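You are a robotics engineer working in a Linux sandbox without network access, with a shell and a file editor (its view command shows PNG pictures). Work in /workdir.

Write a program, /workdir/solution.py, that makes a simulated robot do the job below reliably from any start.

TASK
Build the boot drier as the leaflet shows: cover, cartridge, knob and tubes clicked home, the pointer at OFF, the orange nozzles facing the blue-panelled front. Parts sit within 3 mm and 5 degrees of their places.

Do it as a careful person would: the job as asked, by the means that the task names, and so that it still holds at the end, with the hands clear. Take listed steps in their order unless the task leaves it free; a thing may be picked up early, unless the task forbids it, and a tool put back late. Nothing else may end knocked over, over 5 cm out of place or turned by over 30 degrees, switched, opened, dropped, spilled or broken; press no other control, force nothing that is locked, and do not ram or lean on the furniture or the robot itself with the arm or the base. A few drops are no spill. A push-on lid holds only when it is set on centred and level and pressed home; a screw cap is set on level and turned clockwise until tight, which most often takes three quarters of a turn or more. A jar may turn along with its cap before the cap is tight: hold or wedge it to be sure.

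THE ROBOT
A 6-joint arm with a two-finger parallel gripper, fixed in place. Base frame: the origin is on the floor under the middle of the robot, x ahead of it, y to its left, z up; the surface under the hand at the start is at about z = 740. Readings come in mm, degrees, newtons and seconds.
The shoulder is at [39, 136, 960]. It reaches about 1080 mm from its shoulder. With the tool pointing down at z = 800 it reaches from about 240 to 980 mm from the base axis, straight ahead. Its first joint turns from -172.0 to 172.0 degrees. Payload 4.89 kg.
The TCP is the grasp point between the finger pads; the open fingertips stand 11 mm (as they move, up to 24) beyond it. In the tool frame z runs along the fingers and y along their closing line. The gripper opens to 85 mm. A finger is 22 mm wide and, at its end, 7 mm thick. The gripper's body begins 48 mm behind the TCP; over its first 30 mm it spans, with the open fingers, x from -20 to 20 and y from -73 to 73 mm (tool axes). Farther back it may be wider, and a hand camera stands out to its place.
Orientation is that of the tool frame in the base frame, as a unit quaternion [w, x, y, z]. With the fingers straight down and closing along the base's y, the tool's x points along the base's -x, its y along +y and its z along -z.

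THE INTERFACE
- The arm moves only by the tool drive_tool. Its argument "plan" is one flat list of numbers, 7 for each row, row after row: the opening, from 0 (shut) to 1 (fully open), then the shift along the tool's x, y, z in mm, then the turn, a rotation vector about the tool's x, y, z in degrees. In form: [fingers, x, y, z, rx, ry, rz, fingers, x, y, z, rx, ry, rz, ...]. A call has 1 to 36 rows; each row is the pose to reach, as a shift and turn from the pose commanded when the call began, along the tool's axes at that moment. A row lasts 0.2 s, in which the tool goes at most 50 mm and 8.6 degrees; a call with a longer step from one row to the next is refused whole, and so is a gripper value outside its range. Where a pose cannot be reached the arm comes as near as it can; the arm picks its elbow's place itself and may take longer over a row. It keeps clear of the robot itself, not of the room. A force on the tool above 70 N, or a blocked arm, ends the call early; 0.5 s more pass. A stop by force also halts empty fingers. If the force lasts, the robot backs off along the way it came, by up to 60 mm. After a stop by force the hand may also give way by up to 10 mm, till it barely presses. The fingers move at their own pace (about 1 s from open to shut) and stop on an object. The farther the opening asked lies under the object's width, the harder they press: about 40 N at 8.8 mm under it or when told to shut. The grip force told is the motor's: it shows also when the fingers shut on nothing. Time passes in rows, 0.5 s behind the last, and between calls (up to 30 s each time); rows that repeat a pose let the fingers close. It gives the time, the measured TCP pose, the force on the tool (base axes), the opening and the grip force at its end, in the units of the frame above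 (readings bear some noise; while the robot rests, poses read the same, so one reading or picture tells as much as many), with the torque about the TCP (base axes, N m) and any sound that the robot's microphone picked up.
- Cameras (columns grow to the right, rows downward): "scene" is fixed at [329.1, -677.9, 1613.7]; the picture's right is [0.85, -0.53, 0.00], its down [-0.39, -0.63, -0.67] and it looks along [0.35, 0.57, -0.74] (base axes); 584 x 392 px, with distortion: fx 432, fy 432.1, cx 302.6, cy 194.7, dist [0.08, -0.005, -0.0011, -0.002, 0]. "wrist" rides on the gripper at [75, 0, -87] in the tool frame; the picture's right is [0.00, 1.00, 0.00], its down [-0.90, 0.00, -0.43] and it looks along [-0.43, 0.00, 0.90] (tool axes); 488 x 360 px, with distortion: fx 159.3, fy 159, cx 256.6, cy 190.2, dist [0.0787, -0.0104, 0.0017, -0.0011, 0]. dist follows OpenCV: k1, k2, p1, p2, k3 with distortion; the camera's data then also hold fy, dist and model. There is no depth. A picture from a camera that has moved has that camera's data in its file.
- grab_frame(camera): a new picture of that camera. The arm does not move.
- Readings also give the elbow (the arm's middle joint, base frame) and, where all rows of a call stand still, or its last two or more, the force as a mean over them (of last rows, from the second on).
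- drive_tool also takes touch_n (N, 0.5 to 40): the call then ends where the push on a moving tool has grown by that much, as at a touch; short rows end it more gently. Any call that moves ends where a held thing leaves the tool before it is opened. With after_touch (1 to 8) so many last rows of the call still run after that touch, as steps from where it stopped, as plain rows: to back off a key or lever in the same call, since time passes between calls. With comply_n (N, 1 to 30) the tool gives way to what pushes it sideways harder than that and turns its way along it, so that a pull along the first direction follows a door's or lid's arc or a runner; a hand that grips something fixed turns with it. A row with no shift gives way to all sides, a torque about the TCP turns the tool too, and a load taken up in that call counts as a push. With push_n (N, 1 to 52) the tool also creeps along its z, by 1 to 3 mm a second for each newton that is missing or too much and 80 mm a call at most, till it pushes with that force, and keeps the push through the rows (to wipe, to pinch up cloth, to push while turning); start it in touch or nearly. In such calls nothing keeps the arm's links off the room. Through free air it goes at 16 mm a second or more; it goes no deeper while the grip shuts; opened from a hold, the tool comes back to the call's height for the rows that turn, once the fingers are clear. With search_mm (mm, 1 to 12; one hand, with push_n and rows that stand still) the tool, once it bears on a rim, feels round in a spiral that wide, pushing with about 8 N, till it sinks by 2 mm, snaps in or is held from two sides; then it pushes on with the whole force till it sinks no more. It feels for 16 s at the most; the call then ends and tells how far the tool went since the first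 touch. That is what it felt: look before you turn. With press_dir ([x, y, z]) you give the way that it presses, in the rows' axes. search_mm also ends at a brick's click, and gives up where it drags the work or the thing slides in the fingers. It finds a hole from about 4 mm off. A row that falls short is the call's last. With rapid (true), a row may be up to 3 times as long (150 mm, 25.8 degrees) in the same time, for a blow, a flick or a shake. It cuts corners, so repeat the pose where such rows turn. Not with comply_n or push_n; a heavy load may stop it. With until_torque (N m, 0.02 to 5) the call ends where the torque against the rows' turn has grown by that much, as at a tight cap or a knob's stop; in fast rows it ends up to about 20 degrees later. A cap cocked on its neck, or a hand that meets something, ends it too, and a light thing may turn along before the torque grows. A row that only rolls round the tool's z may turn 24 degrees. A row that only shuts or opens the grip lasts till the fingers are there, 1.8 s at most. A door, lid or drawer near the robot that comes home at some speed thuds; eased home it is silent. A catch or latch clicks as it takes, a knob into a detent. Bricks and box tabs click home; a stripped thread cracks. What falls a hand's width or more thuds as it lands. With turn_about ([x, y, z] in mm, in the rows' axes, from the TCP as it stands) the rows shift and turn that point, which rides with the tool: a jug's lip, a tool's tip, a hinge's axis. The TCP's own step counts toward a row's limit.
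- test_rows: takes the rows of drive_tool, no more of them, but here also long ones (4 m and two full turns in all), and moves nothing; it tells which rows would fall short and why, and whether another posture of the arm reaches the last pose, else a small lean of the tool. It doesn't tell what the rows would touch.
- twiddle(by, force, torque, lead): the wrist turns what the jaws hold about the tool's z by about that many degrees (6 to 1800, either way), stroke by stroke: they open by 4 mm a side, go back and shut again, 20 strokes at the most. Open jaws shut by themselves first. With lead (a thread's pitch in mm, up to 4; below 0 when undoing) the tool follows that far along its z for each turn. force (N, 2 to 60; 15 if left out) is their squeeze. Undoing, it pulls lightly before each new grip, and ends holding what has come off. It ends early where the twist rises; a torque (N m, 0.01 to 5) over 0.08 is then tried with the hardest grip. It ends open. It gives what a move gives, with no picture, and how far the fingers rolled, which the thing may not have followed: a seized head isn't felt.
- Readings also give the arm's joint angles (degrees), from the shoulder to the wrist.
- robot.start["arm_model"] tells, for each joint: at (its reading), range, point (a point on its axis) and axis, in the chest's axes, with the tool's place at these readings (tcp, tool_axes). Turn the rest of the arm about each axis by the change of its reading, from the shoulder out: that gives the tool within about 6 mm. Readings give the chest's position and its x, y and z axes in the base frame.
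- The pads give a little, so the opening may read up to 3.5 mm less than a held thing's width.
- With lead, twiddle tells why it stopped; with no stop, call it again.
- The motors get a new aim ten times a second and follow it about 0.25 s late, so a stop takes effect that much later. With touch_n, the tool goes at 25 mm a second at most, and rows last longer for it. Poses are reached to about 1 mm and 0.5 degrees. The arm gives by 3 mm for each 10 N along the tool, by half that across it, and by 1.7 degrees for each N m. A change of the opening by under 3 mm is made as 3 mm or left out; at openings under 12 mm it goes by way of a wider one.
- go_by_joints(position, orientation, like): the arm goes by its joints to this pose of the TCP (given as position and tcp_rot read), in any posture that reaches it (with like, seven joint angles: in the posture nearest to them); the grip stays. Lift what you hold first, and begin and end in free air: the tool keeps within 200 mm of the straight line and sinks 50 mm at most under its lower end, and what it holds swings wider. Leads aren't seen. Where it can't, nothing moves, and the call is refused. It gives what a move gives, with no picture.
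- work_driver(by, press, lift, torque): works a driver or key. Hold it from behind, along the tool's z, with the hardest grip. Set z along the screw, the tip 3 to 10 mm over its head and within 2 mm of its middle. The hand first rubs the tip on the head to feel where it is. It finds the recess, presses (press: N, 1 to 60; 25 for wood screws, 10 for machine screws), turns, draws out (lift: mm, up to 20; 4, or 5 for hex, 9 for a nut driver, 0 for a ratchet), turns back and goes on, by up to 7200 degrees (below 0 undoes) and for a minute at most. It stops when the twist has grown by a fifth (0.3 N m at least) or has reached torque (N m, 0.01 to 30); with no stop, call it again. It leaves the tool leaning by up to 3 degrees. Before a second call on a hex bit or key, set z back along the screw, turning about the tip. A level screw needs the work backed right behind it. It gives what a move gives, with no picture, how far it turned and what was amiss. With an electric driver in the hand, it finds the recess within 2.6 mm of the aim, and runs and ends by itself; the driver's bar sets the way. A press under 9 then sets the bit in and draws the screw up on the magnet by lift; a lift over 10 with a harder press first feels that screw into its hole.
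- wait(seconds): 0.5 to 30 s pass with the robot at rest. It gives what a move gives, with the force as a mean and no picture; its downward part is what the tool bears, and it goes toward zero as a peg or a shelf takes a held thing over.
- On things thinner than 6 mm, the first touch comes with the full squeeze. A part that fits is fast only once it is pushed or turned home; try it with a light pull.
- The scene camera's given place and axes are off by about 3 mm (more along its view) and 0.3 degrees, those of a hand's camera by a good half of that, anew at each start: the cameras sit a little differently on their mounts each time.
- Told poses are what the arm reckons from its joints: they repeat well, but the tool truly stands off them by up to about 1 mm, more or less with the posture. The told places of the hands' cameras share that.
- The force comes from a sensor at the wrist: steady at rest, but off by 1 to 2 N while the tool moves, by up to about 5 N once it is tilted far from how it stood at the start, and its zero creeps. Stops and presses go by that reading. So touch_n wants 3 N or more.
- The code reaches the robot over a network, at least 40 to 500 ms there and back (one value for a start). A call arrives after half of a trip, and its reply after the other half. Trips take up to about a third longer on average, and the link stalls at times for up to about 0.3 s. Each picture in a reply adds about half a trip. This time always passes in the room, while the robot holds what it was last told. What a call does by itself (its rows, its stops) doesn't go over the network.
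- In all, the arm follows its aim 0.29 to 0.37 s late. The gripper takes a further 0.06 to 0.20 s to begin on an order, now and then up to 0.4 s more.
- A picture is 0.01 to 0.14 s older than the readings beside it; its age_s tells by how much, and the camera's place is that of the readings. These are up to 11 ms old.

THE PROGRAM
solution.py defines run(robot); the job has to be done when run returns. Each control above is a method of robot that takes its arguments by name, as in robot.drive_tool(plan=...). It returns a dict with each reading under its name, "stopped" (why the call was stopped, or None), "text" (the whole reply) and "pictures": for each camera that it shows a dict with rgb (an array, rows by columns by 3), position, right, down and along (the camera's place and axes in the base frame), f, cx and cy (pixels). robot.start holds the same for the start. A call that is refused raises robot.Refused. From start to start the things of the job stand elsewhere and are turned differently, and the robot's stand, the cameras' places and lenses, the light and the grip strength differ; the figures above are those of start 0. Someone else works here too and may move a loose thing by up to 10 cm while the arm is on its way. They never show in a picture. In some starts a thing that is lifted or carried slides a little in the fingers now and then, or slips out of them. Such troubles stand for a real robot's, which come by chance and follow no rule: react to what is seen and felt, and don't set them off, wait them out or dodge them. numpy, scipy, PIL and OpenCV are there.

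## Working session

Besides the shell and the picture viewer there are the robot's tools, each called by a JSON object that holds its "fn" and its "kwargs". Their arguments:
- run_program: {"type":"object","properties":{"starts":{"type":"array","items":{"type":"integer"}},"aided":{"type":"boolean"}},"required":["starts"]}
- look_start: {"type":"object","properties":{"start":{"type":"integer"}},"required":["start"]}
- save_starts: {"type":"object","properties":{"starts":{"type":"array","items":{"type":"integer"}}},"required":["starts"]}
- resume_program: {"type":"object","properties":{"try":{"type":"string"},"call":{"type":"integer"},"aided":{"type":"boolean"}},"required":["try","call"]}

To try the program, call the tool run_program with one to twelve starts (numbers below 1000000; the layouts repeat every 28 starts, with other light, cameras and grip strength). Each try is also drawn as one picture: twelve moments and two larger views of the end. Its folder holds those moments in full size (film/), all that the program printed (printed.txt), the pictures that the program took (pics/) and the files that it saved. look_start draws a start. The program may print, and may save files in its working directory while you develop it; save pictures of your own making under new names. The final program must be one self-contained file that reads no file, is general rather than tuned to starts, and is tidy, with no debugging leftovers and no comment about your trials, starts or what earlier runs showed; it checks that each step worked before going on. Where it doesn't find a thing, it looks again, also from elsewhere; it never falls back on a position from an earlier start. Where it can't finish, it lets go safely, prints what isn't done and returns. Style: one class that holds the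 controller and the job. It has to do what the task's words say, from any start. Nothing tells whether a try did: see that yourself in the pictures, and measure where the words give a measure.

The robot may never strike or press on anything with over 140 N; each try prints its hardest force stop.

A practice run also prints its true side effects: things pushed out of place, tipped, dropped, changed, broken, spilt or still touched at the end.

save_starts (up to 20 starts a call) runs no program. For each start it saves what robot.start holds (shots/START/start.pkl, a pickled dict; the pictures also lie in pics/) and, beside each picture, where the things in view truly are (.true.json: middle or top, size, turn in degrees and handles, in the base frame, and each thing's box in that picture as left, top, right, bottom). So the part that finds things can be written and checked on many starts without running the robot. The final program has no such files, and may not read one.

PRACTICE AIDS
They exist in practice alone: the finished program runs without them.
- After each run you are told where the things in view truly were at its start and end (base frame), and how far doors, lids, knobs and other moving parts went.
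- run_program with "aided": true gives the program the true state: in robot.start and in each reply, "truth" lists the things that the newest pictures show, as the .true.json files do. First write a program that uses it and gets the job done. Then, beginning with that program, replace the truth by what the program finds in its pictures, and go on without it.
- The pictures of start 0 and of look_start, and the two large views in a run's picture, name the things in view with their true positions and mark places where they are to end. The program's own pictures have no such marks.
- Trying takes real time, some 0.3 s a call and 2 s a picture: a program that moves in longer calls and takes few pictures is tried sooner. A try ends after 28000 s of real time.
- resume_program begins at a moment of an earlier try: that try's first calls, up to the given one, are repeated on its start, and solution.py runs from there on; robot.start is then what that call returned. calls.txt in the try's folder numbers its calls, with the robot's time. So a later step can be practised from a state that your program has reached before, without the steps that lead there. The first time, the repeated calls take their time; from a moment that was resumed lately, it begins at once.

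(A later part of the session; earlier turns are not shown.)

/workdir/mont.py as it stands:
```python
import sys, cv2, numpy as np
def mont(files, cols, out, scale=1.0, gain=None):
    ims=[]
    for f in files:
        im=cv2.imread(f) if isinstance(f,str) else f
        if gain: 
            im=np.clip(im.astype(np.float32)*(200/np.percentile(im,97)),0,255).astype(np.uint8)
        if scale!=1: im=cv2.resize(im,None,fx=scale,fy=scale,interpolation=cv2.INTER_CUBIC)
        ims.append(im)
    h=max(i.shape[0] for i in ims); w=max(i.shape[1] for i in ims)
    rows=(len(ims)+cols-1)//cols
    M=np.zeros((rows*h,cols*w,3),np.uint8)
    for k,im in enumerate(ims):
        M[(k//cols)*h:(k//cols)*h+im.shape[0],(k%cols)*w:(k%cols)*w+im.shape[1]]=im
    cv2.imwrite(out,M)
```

View /workdir/tmp/m.png

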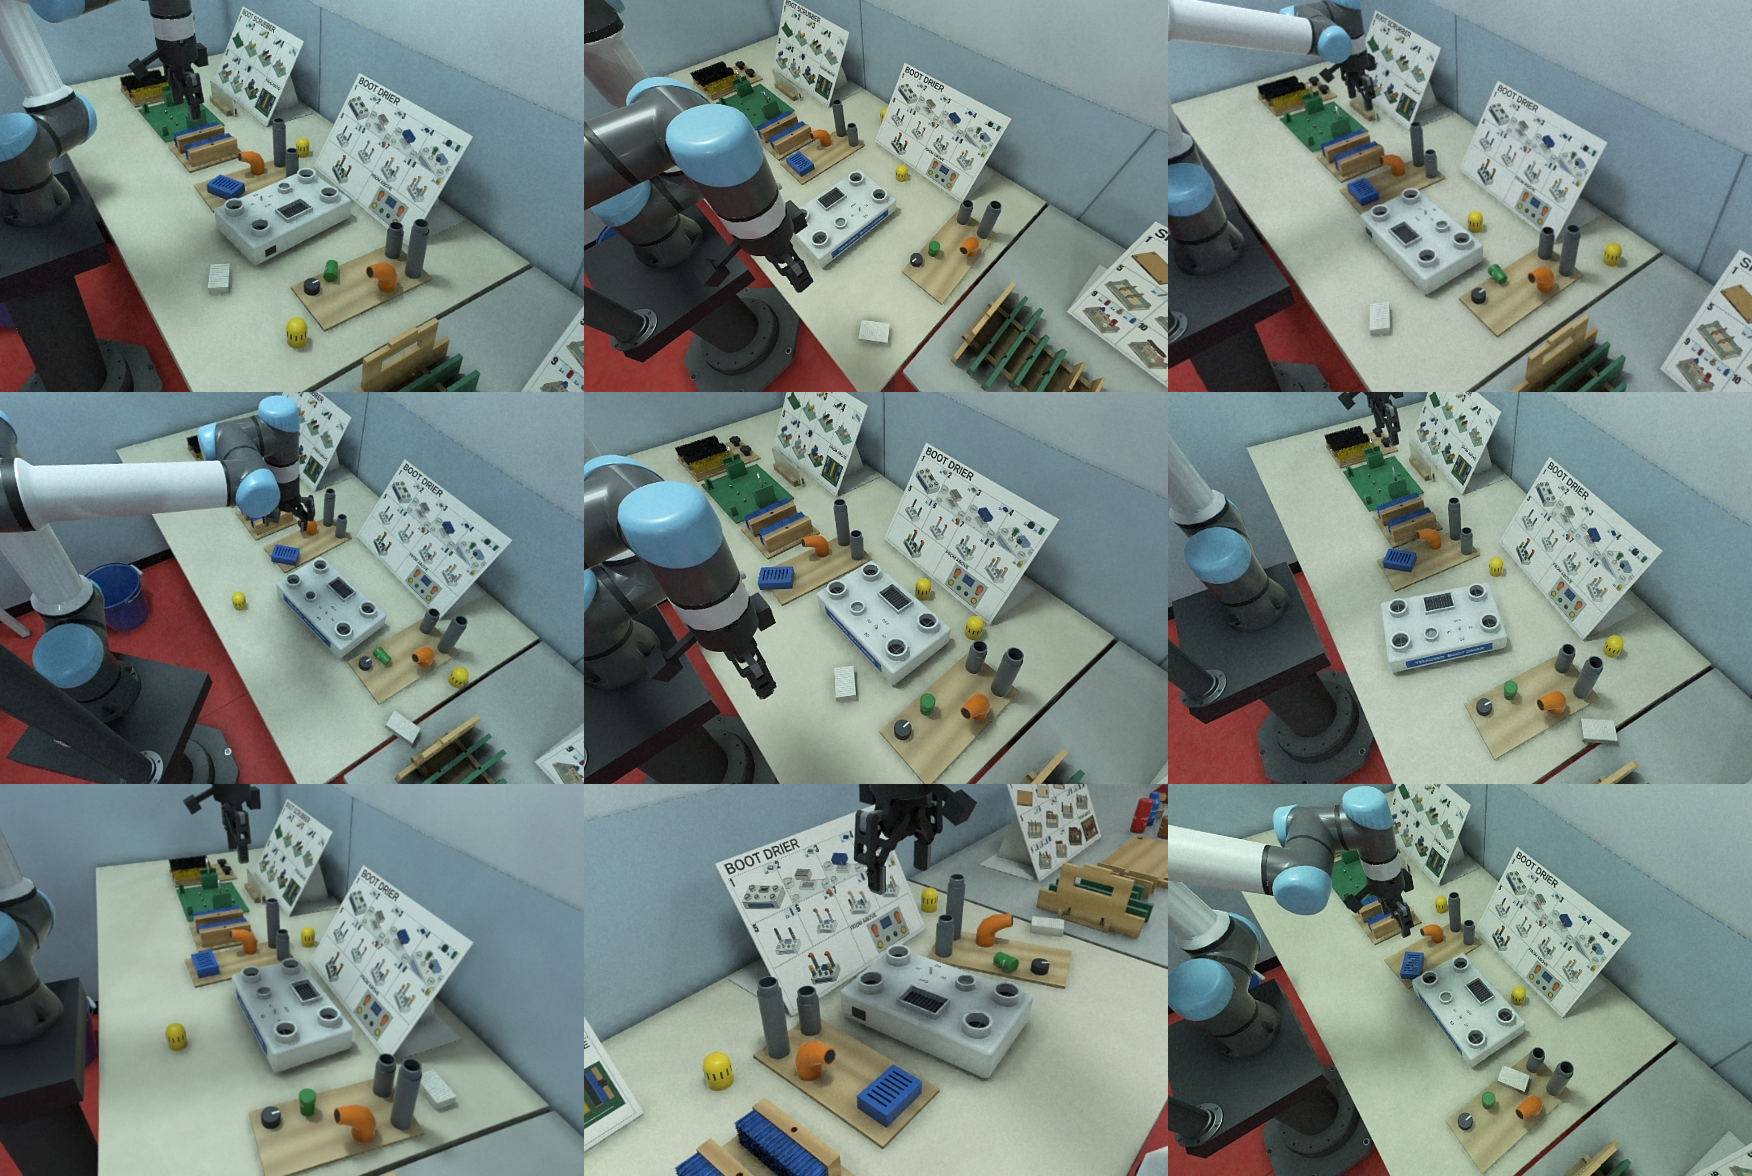

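View /workdir/tmp/m2.png

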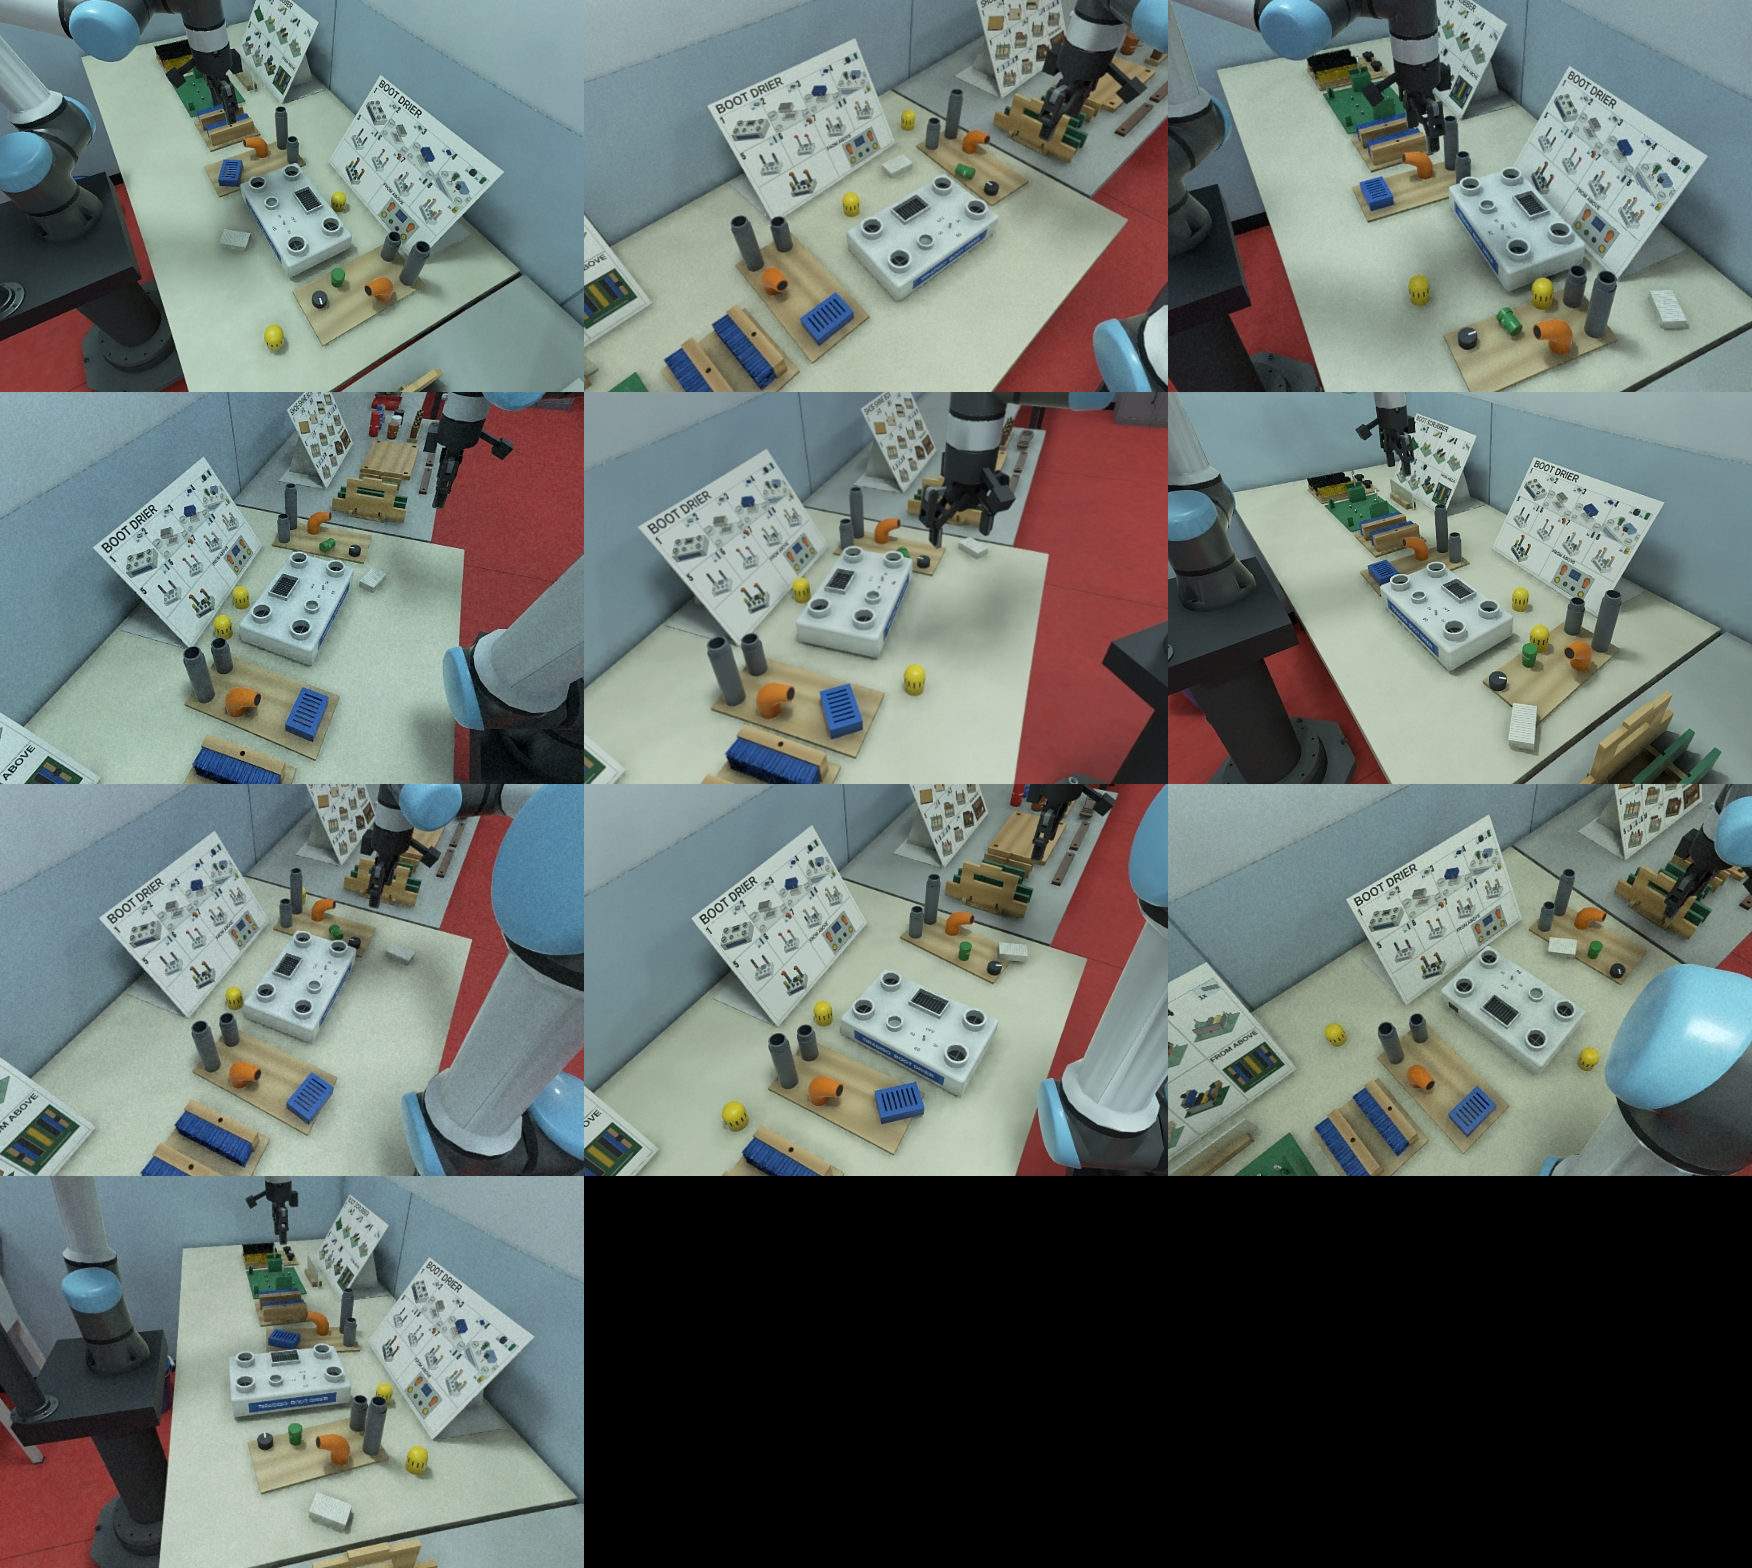

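```bash
cd /workdir && cat > lib.py <<'E'
import numpy as np, cv2, json, pickle
from scipy.spatial.transform import Rotation as Rot
class Cam:
    def __init__(s,p):
        s.c=np.array(p['position'],float)
        R=np.array([p['right'],p['down'],p['along']],float)
        u,_,vt=np.linalg.svd(R); s.R=u@vt
        s.K=np.array([[p['f'],0,p['cx']],[0,p.get('fy',p['f']),p['cy']],[0,0,1.]])
        s.d=np.array(p.get('dist',[0]*5),float)
    def proj(s,P):
        P=np.asarray(P,float).reshape(-1,3)
        q=(P-s.c)@s.R.T
        return cv2.projectPoints(q,np.zeros(3),np.zeros(3),s.K,s.d)[0].reshape(-1,2)
    def ray(s,uv):
        n=cv2.undistortPointsIter(np.asarray(uv,float).reshape(-1,1,2),s.K,s.d,None,None,(3,50,1e-9)).reshape(-1,2)
        return np.c_[n,np.ones(len(n))]@s.R
    def onz(s,uv,z):
        r=s.ray(uv); return s.c+r*((z-s.c[2])/r[:,2:3])
def load(base):
    return cv2.imread(base+'.png'), Cam(json.load(open(base+'.json')))
E
python3 -c "
from lib import *
im,c=load('shots/18/pics/000_scene')
cv2.imwrite('tmp/a.png',cv2.resize(im[50:270,310:520],None,fx=4,fy=4,interpolation=cv2.INTER_CUBIC))
print(c.onz([[327,176],[445,258]],740))
im,c=load('shots/1/pics/000_scene')
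B=c.onz([[484/3,728/3],[910/3,475/3]],740);print(B)
n=np.cross(B[1]-B[0],[0,0,1]); w=(B[1]-B[0])/np.linalg.norm(B[1]-B[0])
for b,uv in zip(B,[[278/3,367/3],[788/3,139/3]]):
    r=c.ray([uv])[0]; t=((b-c.c)@w)/(r@w); print(c.c+t*r-b)
print(np.linalg.norm(B[1]-B[0]))
"
```

```text
[[ 739.97789518 -141.69467353  740.        ]
 [ 852.86094222 -533.43469433  740.        ]]
[[ 859.67973808 -460.40539328  740.        ]
 [ 549.69114995 -743.2419112   740.        ]]
[ 104.45876151 -114.48671564  252.6337529 ]
[ 101.62253271 -111.37821124  258.93633089]
419.63009977556135
```

```bash
cd /workdir && cat > base.py <<'E'
import numpy as np, cv2, json, pickle
from scipy.spatial.transform import Rotation as Rot
CAMP=np.array([75,0,-87.]); CAMR=np.array([[0,1,0],[-0.902,0,-0.431],[-0.431,0,0.902]])
def q2R(q): return Rot.from_quat([q[1],q[2],q[3],q[0]]).as_matrix()
def down(yaw):
    c,s=np.cos(np.radians(yaw)),np.sin(np.radians(yaw))
    return np.array([[-c,-s,0],[-s,c,0],[0,0,-1.]]).T
class A:
    def __init__(s,robot):
        s.r=robot; s.take(robot.start); s.g=1.0
    def take(s,o):
        s.o=o; s.p=np.array(o['position'],float); s.R=q2R(o['tcp_rot']); return o
    def move(s,p,R=None,g=None,step=45,ang=8,**kw):
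        R=s.R if R is None else R
        if g is not None: s.g=g
        while True:
            d=s.R.T@(np.array(p,float)-s.p); rv=Rot.from_matrix(s.R.T@R).as_rotvec(degrees=True)
            n=max(1,int(np.ceil(max(np.linalg.norm(d)/step,np.linalg.norm(rv)/ang))))
            m=min(n,35)
            plan=[]
            for k in range(1,m+1): plan+=[s.g,*(d*k/n),*(rv*k/n)]
            o=s.take(s.r.drive_tool(plan=[float(x) for x in plan],**kw))
            if m==n or o['stopped']: return o
    def lookat(s,tgt,dirn,dist,up):
        a=np.array(dirn,float); a/=np.linalg.norm(a)
        dn=-np.array(up,float); dn-=a*(dn@a); dn/=np.linalg.norm(dn)
        Rc=np.array([np.cross(dn,a),dn,a])
        R=Rc.T@CAMR
        u,_,vt=np.linalg.svd(R); R=u@vt
        c=np.array(tgt)-a*dist
        return c-R@CAMP,R
    def snap(s,cam='wrist'):
        return s.r.grab_frame(camera=cam)
E
cat base.py > solution.py && cat >> solution.py <<'E'
def run(robot):
    a=A(robot)
    print(robot.start['text'])
    B0=np.array([859.7,-460.4,740]);B1=np.array([549.7,-743.2,740]);U=np.array([103,-113,256.])
    n=np.cross(B1-B0,U); n/=np.linalg.norm(n)
    if n[2]<0:n=-n
    f=np.array([1,-1,0])/2**.5
    o=a.move([450,-400,1100],down(-45)); print(o['text']); print(o.keys(), o['pictures'].keys())
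    for v,us in ((0.75,(0.14,0.38,0.62,0.86)),(0.48,(0.86,0.62,0.38,0.14))):
      for u in us:
        t=B0+(B1-B0)*u+U*v
        p,R=a.lookat(t,-n,150,[0,0,-1])
        print(p,R[:,2])
        o=a.move(p,R); print(o['stopped'],o['position'])
        a.snap()
E
```

```text
(no output)
```

```bash
cd /workdir && cat >> solution.py <<'E'
    for u in (0.3,0.75):
        t=B0+(B1-B0)*u+U*0.18
        p,R=a.lookat(t,-n+np.array([0,0,-0.5]),160,[0,0,-1])
        o=a.move(p,R); print(o['stopped'],o['position'])
        a.snap()
E
```

```text
(no output)
```

{"fn": "run_program", "kwargs": {"starts": [1], "aided": true}}

```text
start 1: the program ran to its end; ended at 27 s after 21 calls; force stops 0; side effects: none; picture: runs/004_start1/film.png
truly, at the start (base frame, mm): blower unit middle [516.0, -500.0, 783.0], turned -134.0 degrees; orange boot nozzle middle [741.0, -326.0, 788.0], turned -135.0 degrees; orange boot nozzle middle [349.0, -758.0, 788.0], turned -135.0 degrees; yellow glove cap middle [376.0, -364.0, 767.0], turned -41.0 degrees; yellow glove cap middle [196.0, -462.0, 767.0], turned 72.0 degrees; air filter middle [296.0, -812.0, 751.0], turned 111.0 degrees; long tube middle [806.0, -391.0, 822.0], turned -135.0 degrees; long tube middle [414.0, -823.0, 822.0], turned -135.0 degrees; short tube middle [753.0, -444.0, 792.0], turned -135.0 degrees; short tube middle [467.0, -771.0, 792.0], turned -135.0 degrees; blue filter cover middle [628.0, -265.0, 762.0], turned -135.0 degrees; green scent cartridge middle [354.0, -676.0, 763.0], turned 33.0 degrees; timer knob middle [307.0, -612.0, 758.0], turned -135.0 degrees
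truly, at the end (base frame, mm): blower unit middle [516.0, -500.0, 783.0], turned -134.0 degrees; orange boot nozzle middle [741.0, -326.0, 788.0], turned -135.0 degrees; orange boot nozzle middle [349.0, -758.0, 788.0], turned -135.0 degrees; yellow glove cap middle [376.0, -364.0, 767.0], turned -41.0 degrees; air filter middle [296.0, -812.0, 751.0], turned 111.0 degrees; long tube middle [806.0, -391.0, 822.0], turned -135.0 degrees; long tube middle [414.0, -823.0, 822.0], turned -135.0 degrees; short tube middle [753.0, -444.0, 792.0], turned -135.0 degrees; short tube middle [467.0, -771.0, 792.0], turned -135.0 degrees; blue filter cover middle [628.0, -265.0, 762.0], turned -135.0 degrees; green scent cartridge middle [354.0, -676.0, 763.0], turned 33.0 degrees; leaflet middle [771.0, -667.0, 873.0], turned -137.0 degrees; filter board middle [359.0, -716.0, 752.0], turned -135.0 degrees; cover board middle [699.0, -336.0, 752.0], turned -135.0 degrees
time: 0.0
position: [437.2, -20.6, 1011.4]
tcp_rot: [0.0, -0.001, 1.0, -0.001]
wrist_force: [0.0, 0.0, 0.0]
wrist_torque: [0.0, 0.0, 0.0]
width: 85.3
gripper_force: 0.2
joint angles: [-23.9, -16.7, 0.0, 123.6, 106.9, 90.0, -24.0]
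elbow: [-49.0, 56.2, 1367.2]
chest position: [-0.0, -0.1, 960.1]
chest axes: [[1.0, -0.0002, 0.0], [0.0002, 1.0, 0.0], [0.0, 0.0, 1.0]]
time: 3.4
position: [450.1, -399.3, 1099.7]
tcp_rot: [0.002, 0.383, 0.924, 0.0]
wrist_force: [-0.4, 0.0, 0.1]
wrist_torque: [-0.01, -0.03, 0.01]
width: 85.3
gripper_force: 0.1
joint angles: [-59.6, 6.9, 0.0, 89.0, 96.1, 89.9, -14.6]
elbow: [91.9, -41.1, 1382.0]
joints allow a turn about the tool's z of: [190.0, -160.0]
chest position: [-0.0, -0.1, 960.1]
chest axes: [[1.0, 0.0, 0.0], [0.0, 1.0, 0.0], [0.0, 0.0, 1.0]]
dict_keys(['stopped', 'text', 'time', 'position', 'tcp_rot', 'wrist_force', 'wrist_torque', 'width', 'gripper_force', 'joint angles', 'elbow', "joints allow a turn about the tool's z of", 'chest position', 'chest axes', 'truth', 'pictures']) dict_keys([])
[ 881.31192448 -571.32685356  977.97830706] [ 0.37307806 -0.4089611  -0.83280464]
None [880.3, -571.9, 975.7]
[ 806.91192448 -639.19885356  977.97830706] [ 0.37307806 -0.4089611  -0.83280464]
None [806.4, -639.3, 978.3]
[ 732.51192448 -707.07085356  977.97830706] [ 0.37307806 -0.4089611  -0.83280464]
None [733.5, -706.4, 978.2]
[ 658.11192448 -774.94285356  977.97830706] [ 0.37307806 -0.4089611  -0.83280464]
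None [658.2, -774.5, 977.2]
[ 630.30192448 -744.43285356  908.85830706] [ 0.37307806 -0.4089611  -0.83280464]
None [629.7, -745.2, 909.0]
[ 704.70192448 -676.56085356  908.85830706] [ 0.37307806 -0.4089611  -0.83280464]
None [704.8, -675.9, 909.7]
[ 779.10192448 -608.68885356  908.85830706] [ 0.37307806 -0.4089611  -0.83280464]
None [779.5, -608.9, 908.4]
[ 853.50192448 -540.81685356  908.85830706] [ 0.37307806 -0.4089611  -0.83280464]
None [854.0, -540.9, 909.0]
None [778.4, -559.0, 843.5]
None [639.2, -686.4, 842.0]
```

```bash
cd /workdir && ls runs/004_start1 runs/004_start1/pics | head -40; cat runs/004_start1/calls.txt | head -5; python3 -c "
from lib import *
import glob
from mont import mont
B0=np.array([859.7,-460.4,740]);B1=np.array([549.7,-743.2,740]);U=np.array([103,-113,256.])
fs=sorted(glob.glob('runs/004_start1/pics/*wrist.png'))
ims=[]
for f in fs[-10:]:
    im=cv2.imread(f)
    ims.append(cv2.rotate(im,cv2.ROTATE_180)[110:330,110:360])
mont(ims[:4],2,'tmp/m.png',scale=3.5,gain=1)
mont(ims[4:],3,'tmp/m2.png',scale=2.6,gain=1)
"
```

```text
runs/004_start1:
calls.txt
film
film.png
pics
printed.txt
solution.py

runs/004_start1/pics:
000_scene.json
000_scene.png
000_wrist.json
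000_wrist.png
004_wrist.json
004_wrist.png
006_wrist.json
006_wrist.png
008_wrist.json
008_wrist.png
011_wrist.json
011_wrist.png
013_wrist.json
013_wrist.png
015_wrist.json
015_wrist.png
018_wrist.json
018_wrist.png
020_wrist.json
020_wrist.png
022_wrist.json
022_wrist.png
025_wrist.json
025_wrist.png
1 3.4 s drive_tool
2 7.4 s drive_tool
3 7.6 s grab_frame
4 9.4 s drive_tool
5 9.7 s grab_frame
```

View /workdir/tmp/m.png

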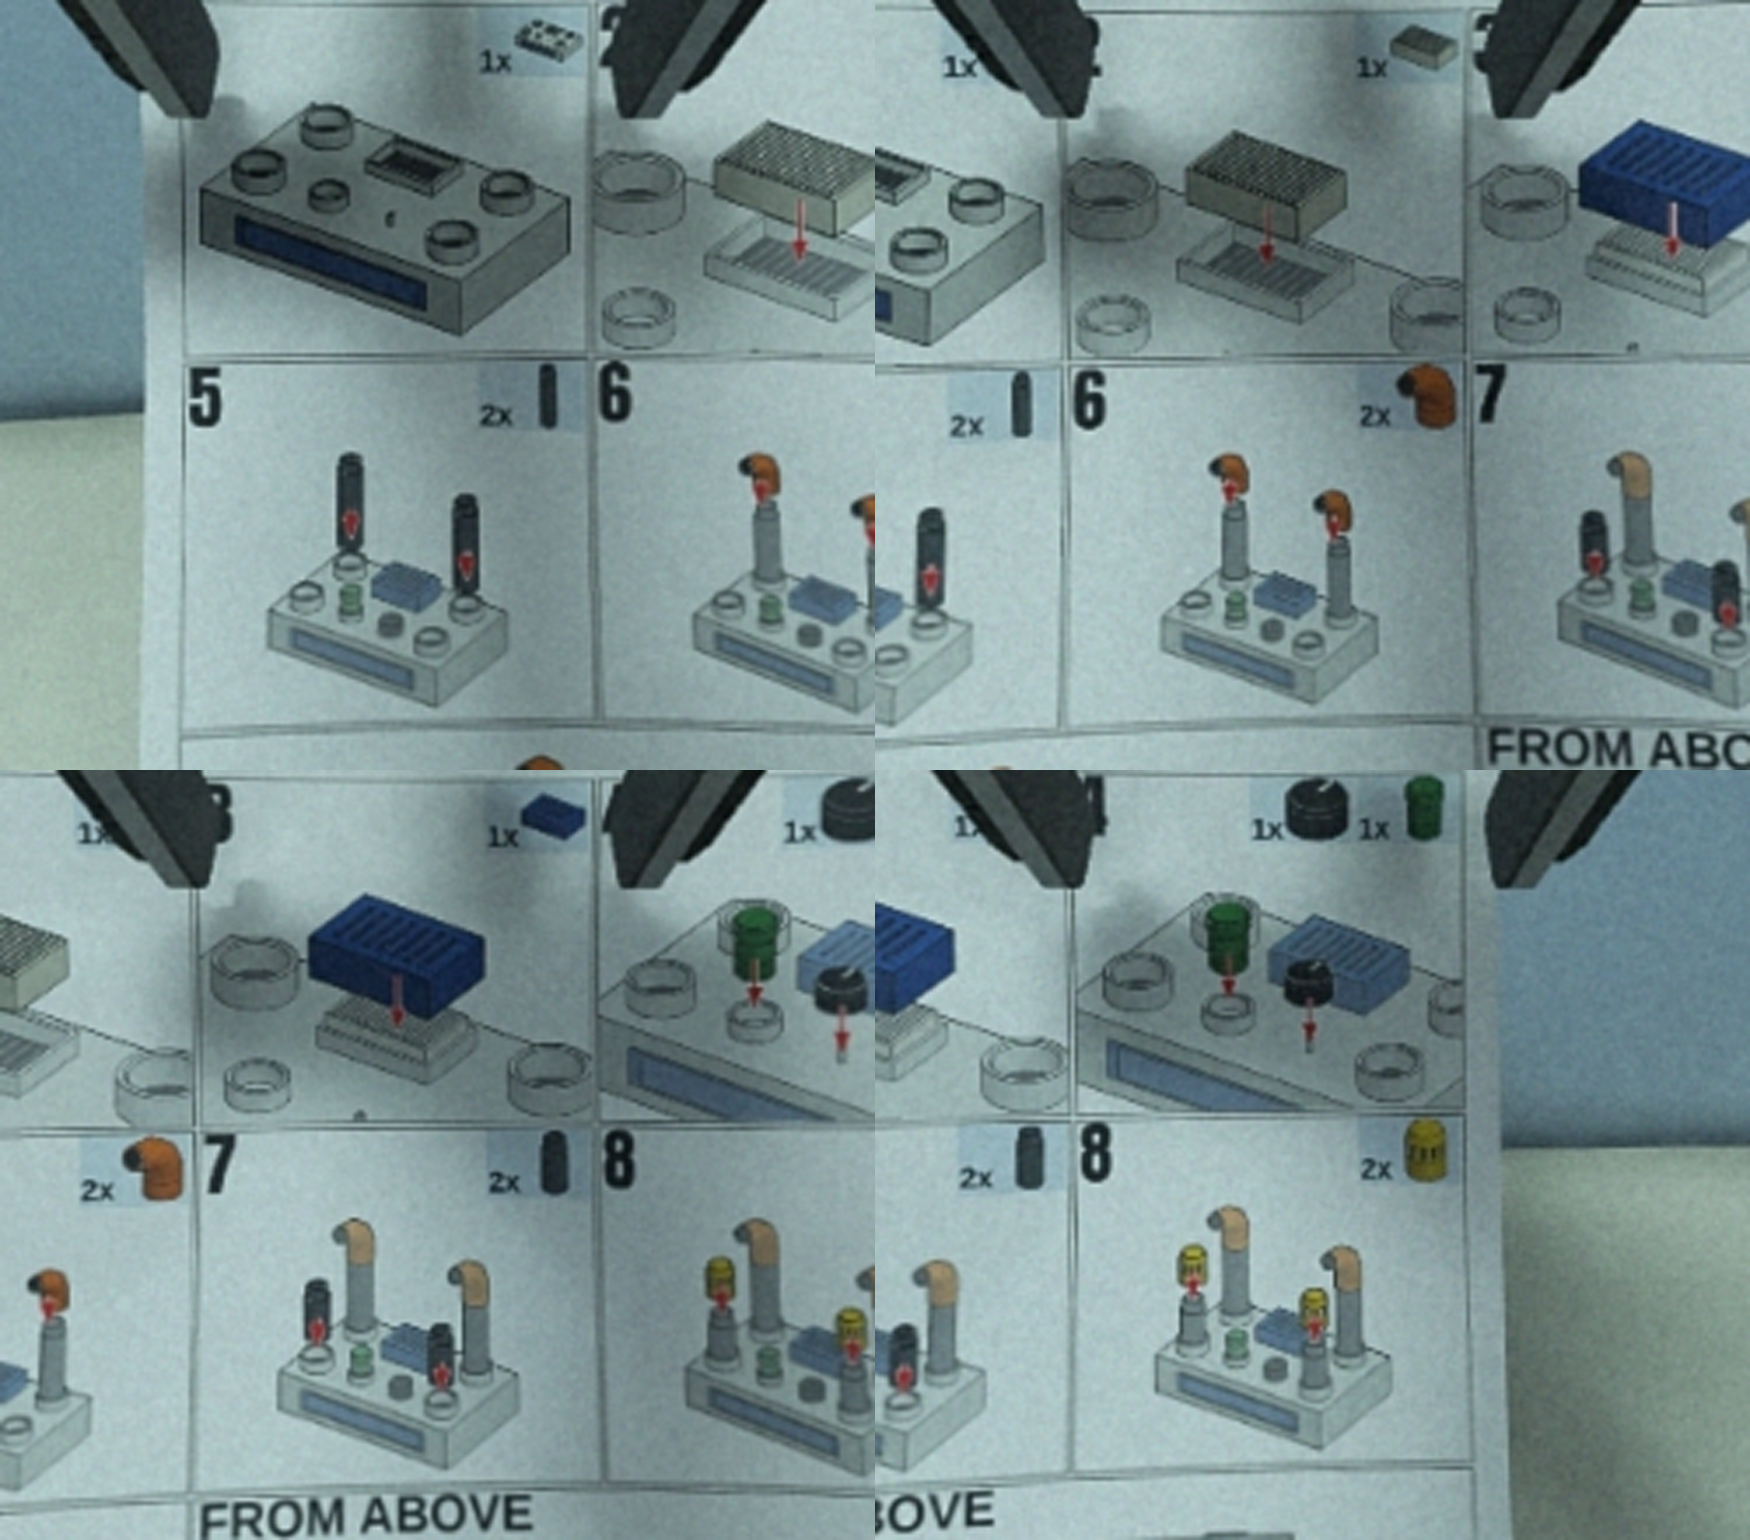

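View /workdir/tmp/m2.png

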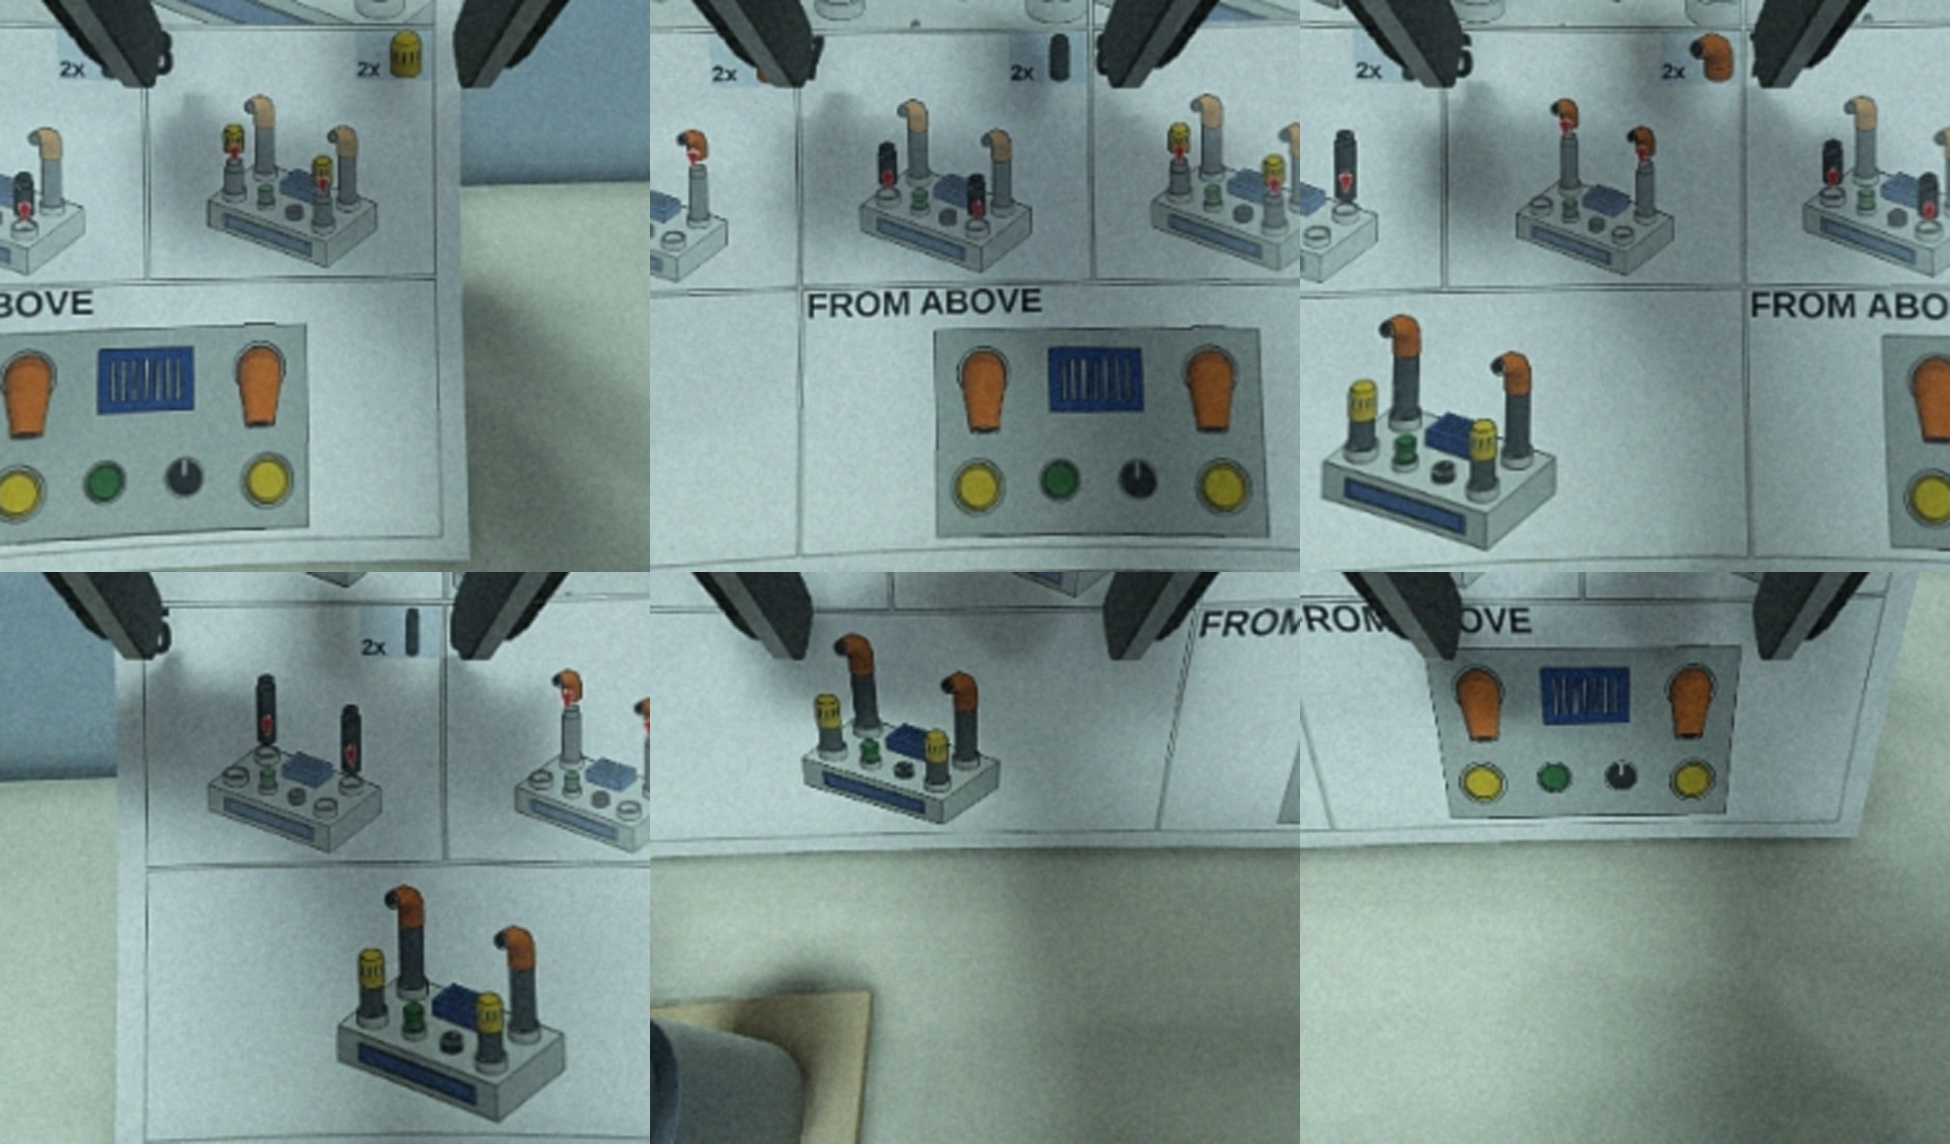

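```bash
cd /workdir
cat base.py > solution.py && cat >> solution.py <<'E'
def run(robot):
    a=A(robot)
    print([ (t['name'],t.get('handles')) for t in robot.start['truth']] if isinstance(robot.start['truth'],list) else robot.start['truth'])
    def at(p,yaw):
        o=a.move(p,down(yaw)); o=a.move(p,down(yaw)); print(o['stopped'],o['position'],o['joint angles']); a.snap()
    a.move([566,-250,1050],down(0))
    at([566,-250,950],0)
    at([620,-140,850],0)
    at([620,-250,850],0)
    at([620,-360,850],0)
    at([540,-360,850],0)
    at([540,-285,850],0)
    at([540,-215,850],0)
    at([540,-140,850],0)
    at([566,-250,900],90)
    at([566,-250,900],-90)
    at([520,-285,845],-90)
    at([520,-285,845],-170)
    a.move([600,-400,980],down(0))
    at([725,-539,915],0)
    at([725,-539,915],-90)
    at([725,-539,915],-170)
    at([725,-539,915],90)
    at([633,-539,900],90)
    at([633,-539,900],0)
    at([570,-465,830],0)
    at([509,-484,800],0)
    at([380,-510,830],0)
    at([400,-234,830],0)
    a.move([450,-100,900],down(0))
    at([478,-9,820],0)
E
```

```text
(no output)
```

{"fn": "run_program", "kwargs": {"starts": [18], "aided": true}}

```text
start 18: the program ran to its end; ended at 104 s after 72 calls; force stops 0; side effects: none; picture: runs/005_start18/film.png
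truly, at the start (base frame, mm): blower unit middle [566.0, -250.0, 783.0], turned -90.0 degrees; orange boot nozzle middle [585.0, 37.0, 788.0], turned -91.0 degrees; orange boot nozzle middle [633.0, -539.0, 788.0], turned -90.0 degrees; yellow glove cap middle [703.0, -264.0, 767.0], turned 103.0 degrees; yellow glove cap middle [380.0, -510.0, 767.0], turned 143.0 degrees; air filter middle [400.0, -234.0, 751.0], turned 140.0 degrees; long tube middle [677.0, 35.0, 822.0], turned -91.0 degrees; long tube middle [725.0, -539.0, 822.0], turned -90.0 degrees; short tube middle [676.0, -39.0, 792.0], turned -91.0 degrees; short tube middle [725.0, -465.0, 792.0], turned -90.0 degrees; blue filter cover middle [478.0, -9.0, 762.0], turned 58.0 degrees; green scent cartridge middle [570.0, -465.0, 771.0], turned -90.0 degrees; timer knob middle [509.0, -484.0, 758.0], turned 166.0 degrees; cover board middle [562.0, 0.0, 752.0], turned -91.0 degrees; blue side brush middle [550.0, 171.0, 773.0], turned -90.0 degrees; side brush board middle [550.0, 215.0, 755.0], turned -90.0 degrees
truly, at the end (base frame, mm): blower unit middle [566.0, -250.0, 783.0], turned -90.0 degrees; orange boot nozzle middle [585.0, 37.0, 788.0], turned -91.0 degrees; orange boot nozzle middle [633.0, -539.0, 788.0], turned -90.0 degrees; yellow glove cap middle [380.0, -510.0, 767.0], turned 143.0 degrees; air filter middle [400.0, -234.0, 751.0], turned 140.0 degrees; long tube middle [677.0, 35.0, 822.0], turned -91.0 degrees; long tube middle [725.0, -539.0, 822.0], turned -90.0 degrees; short tube middle [676.0, -39.0, 792.0], turned -91.0 degrees; short tube middle [725.0, -465.0, 792.0], turned -90.0 degrees; blue filter cover middle [478.0, -9.0, 762.0], turned 58.0 degrees;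 green scent cartridge middle [570.0, -465.0, 771.0], turned -90.0 degrees; timer knob middle [509.0, -484.0, 758.0], turned 166.0 degrees; filter board middle [610.0, -502.0, 752.0], turned -90.0 degrees; handle board middle [510.0, -730.0, 813.0], turned 0.0 degrees; leaflet middle [869.0, -307.0, 873.0], turned -90.0 degrees; long green panel middle [510.0, -770.0, 769.0], turned 0.0 degrees
[('blower unit', None), ('orange boot nozzle', None), ('orange boot nozzle', None), ('yellow glove cap', None), ('yellow glove cap', None), ('air filter', None), ('long tube', None), ('long tube', None), ('short tube', None), ('short tube', None), ('blue filter cover', None), ('green scent cartridge', None), ('timer knob', None), ('cover board', None), ('blue side brush', None), ('side brush board', None)]
None [565.8, -249.8, 950.3] [-40.0, 13.7, 0.0, 103.7, 117.3, 90.0, -39.8]
None [620.1, -139.8, 849.8] [-27.4, 23.1, 0.0, 108.3, 131.6, 90.0, -27.2]
None [620.3, -250.7, 850.6] [-36.7, 27.0, 0.0, 101.8, 129.0, 89.9, -36.5]
None [620.2, -359.7, 850.0] [-44.2, 32.9, 0.0, 92.2, 125.3, 90.4, -44.5]
None [540.0, -360.4, 849.9] [-49.8, 25.7, 0.0, 104.0, 129.5, 90.0, -49.7]
None [540.6, -284.8, 849.6] [-44.5, 21.1, 0.0, 111.4, 132.5, 90.1, -44.8]
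None [539.9, -214.6, 850.4] [-38.8, 17.4, 0.0, 116.7, 134.2, 90.1, -38.6]
None [539.8, -140.6, 850.0] [-31.8, 14.7, 0.0, 120.5, 134.7, 90.1, -32.1]
None [566.4, -250.0, 900.1] [-40.0, 17.2, 0.0, 107.7, 125.1, 90.0, -129.8]
None [565.9, -250.3, 900.2] [-40.1, 17.2, 0.0, 107.7, 125.1, 89.9, 50.2]
None [520.2, -285.2, 845.8] [-46.2, 19.6, 0.0, 114.6, 134.4, 89.9, 44.1]
None [519.7, -285.1, 844.8] [-46.1, 19.7, 0.0, 114.4, 134.0, 90.1, 123.9]
None [725.4, -540.0, 915.4] [-48.1, 56.8, 0.0, 38.5, 95.4, 89.9, -48.5]
None [725.2, -538.6, 914.5] [-48.0, 56.6, 0.0, 38.8, 95.5, 90.1, 42.2]
None [724.8, -539.0, 915.7] [-48.0, 56.5, 0.0, 38.9, 95.6, 90.1, 121.8]
None [724.1, -540.7, 914.9] [-48.2, 56.8, 0.0, 38.4, 95.1, 89.7, 175.3]
None [721.0, -540.8, 914.7] [-48.5, 56.4, 0.0, 39.2, 95.3, 89.4, 175.4]
None [719.6, -541.8, 914.7] [-48.6, 56.3, 0.0, 39.4, 95.5, 89.4, 175.2]
None [717.1, -542.0, 913.7] [-48.9, 56.0, 0.0, 40.1, 95.7, 88.9, 175.4]
None [714.8, -542.8, 912.3] [-49.0, 55.7, 0.0, 40.7, 96.1, 88.9, 175.3]
None [710.9, -543.2, 912.5] [-49.4, 54.9, 0.0, 42.5, 97.2, 88.3, 175.4]
None [706.2, -541.7, 911.3] [-49.6, 54.0, 0.0, 44.3, 98.2, 88.3, 175.2]
None [700.6, -536.4, 910.5] [-49.8, 52.7, 0.0, 46.9, 99.3, 87.8, 175.5]
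```

```bash
cd /workdir && python3 -c "
from lib import *
import glob
from mont import mont
fs=sorted(glob.glob('runs/005_start18/pics/*wrist.png'))[1:]
print(len(fs))
ims=[cv2.imread(f) for f in fs]
mont([ims[0],ims[8]],2,'tmp/m.png',scale=2,gain=1)
mont([i[110:290,160:360] for i in ims[1:8]+ims[10:12]],3,'tmp/m2.png',scale=3,gain=1)
"
```

```text
23
```

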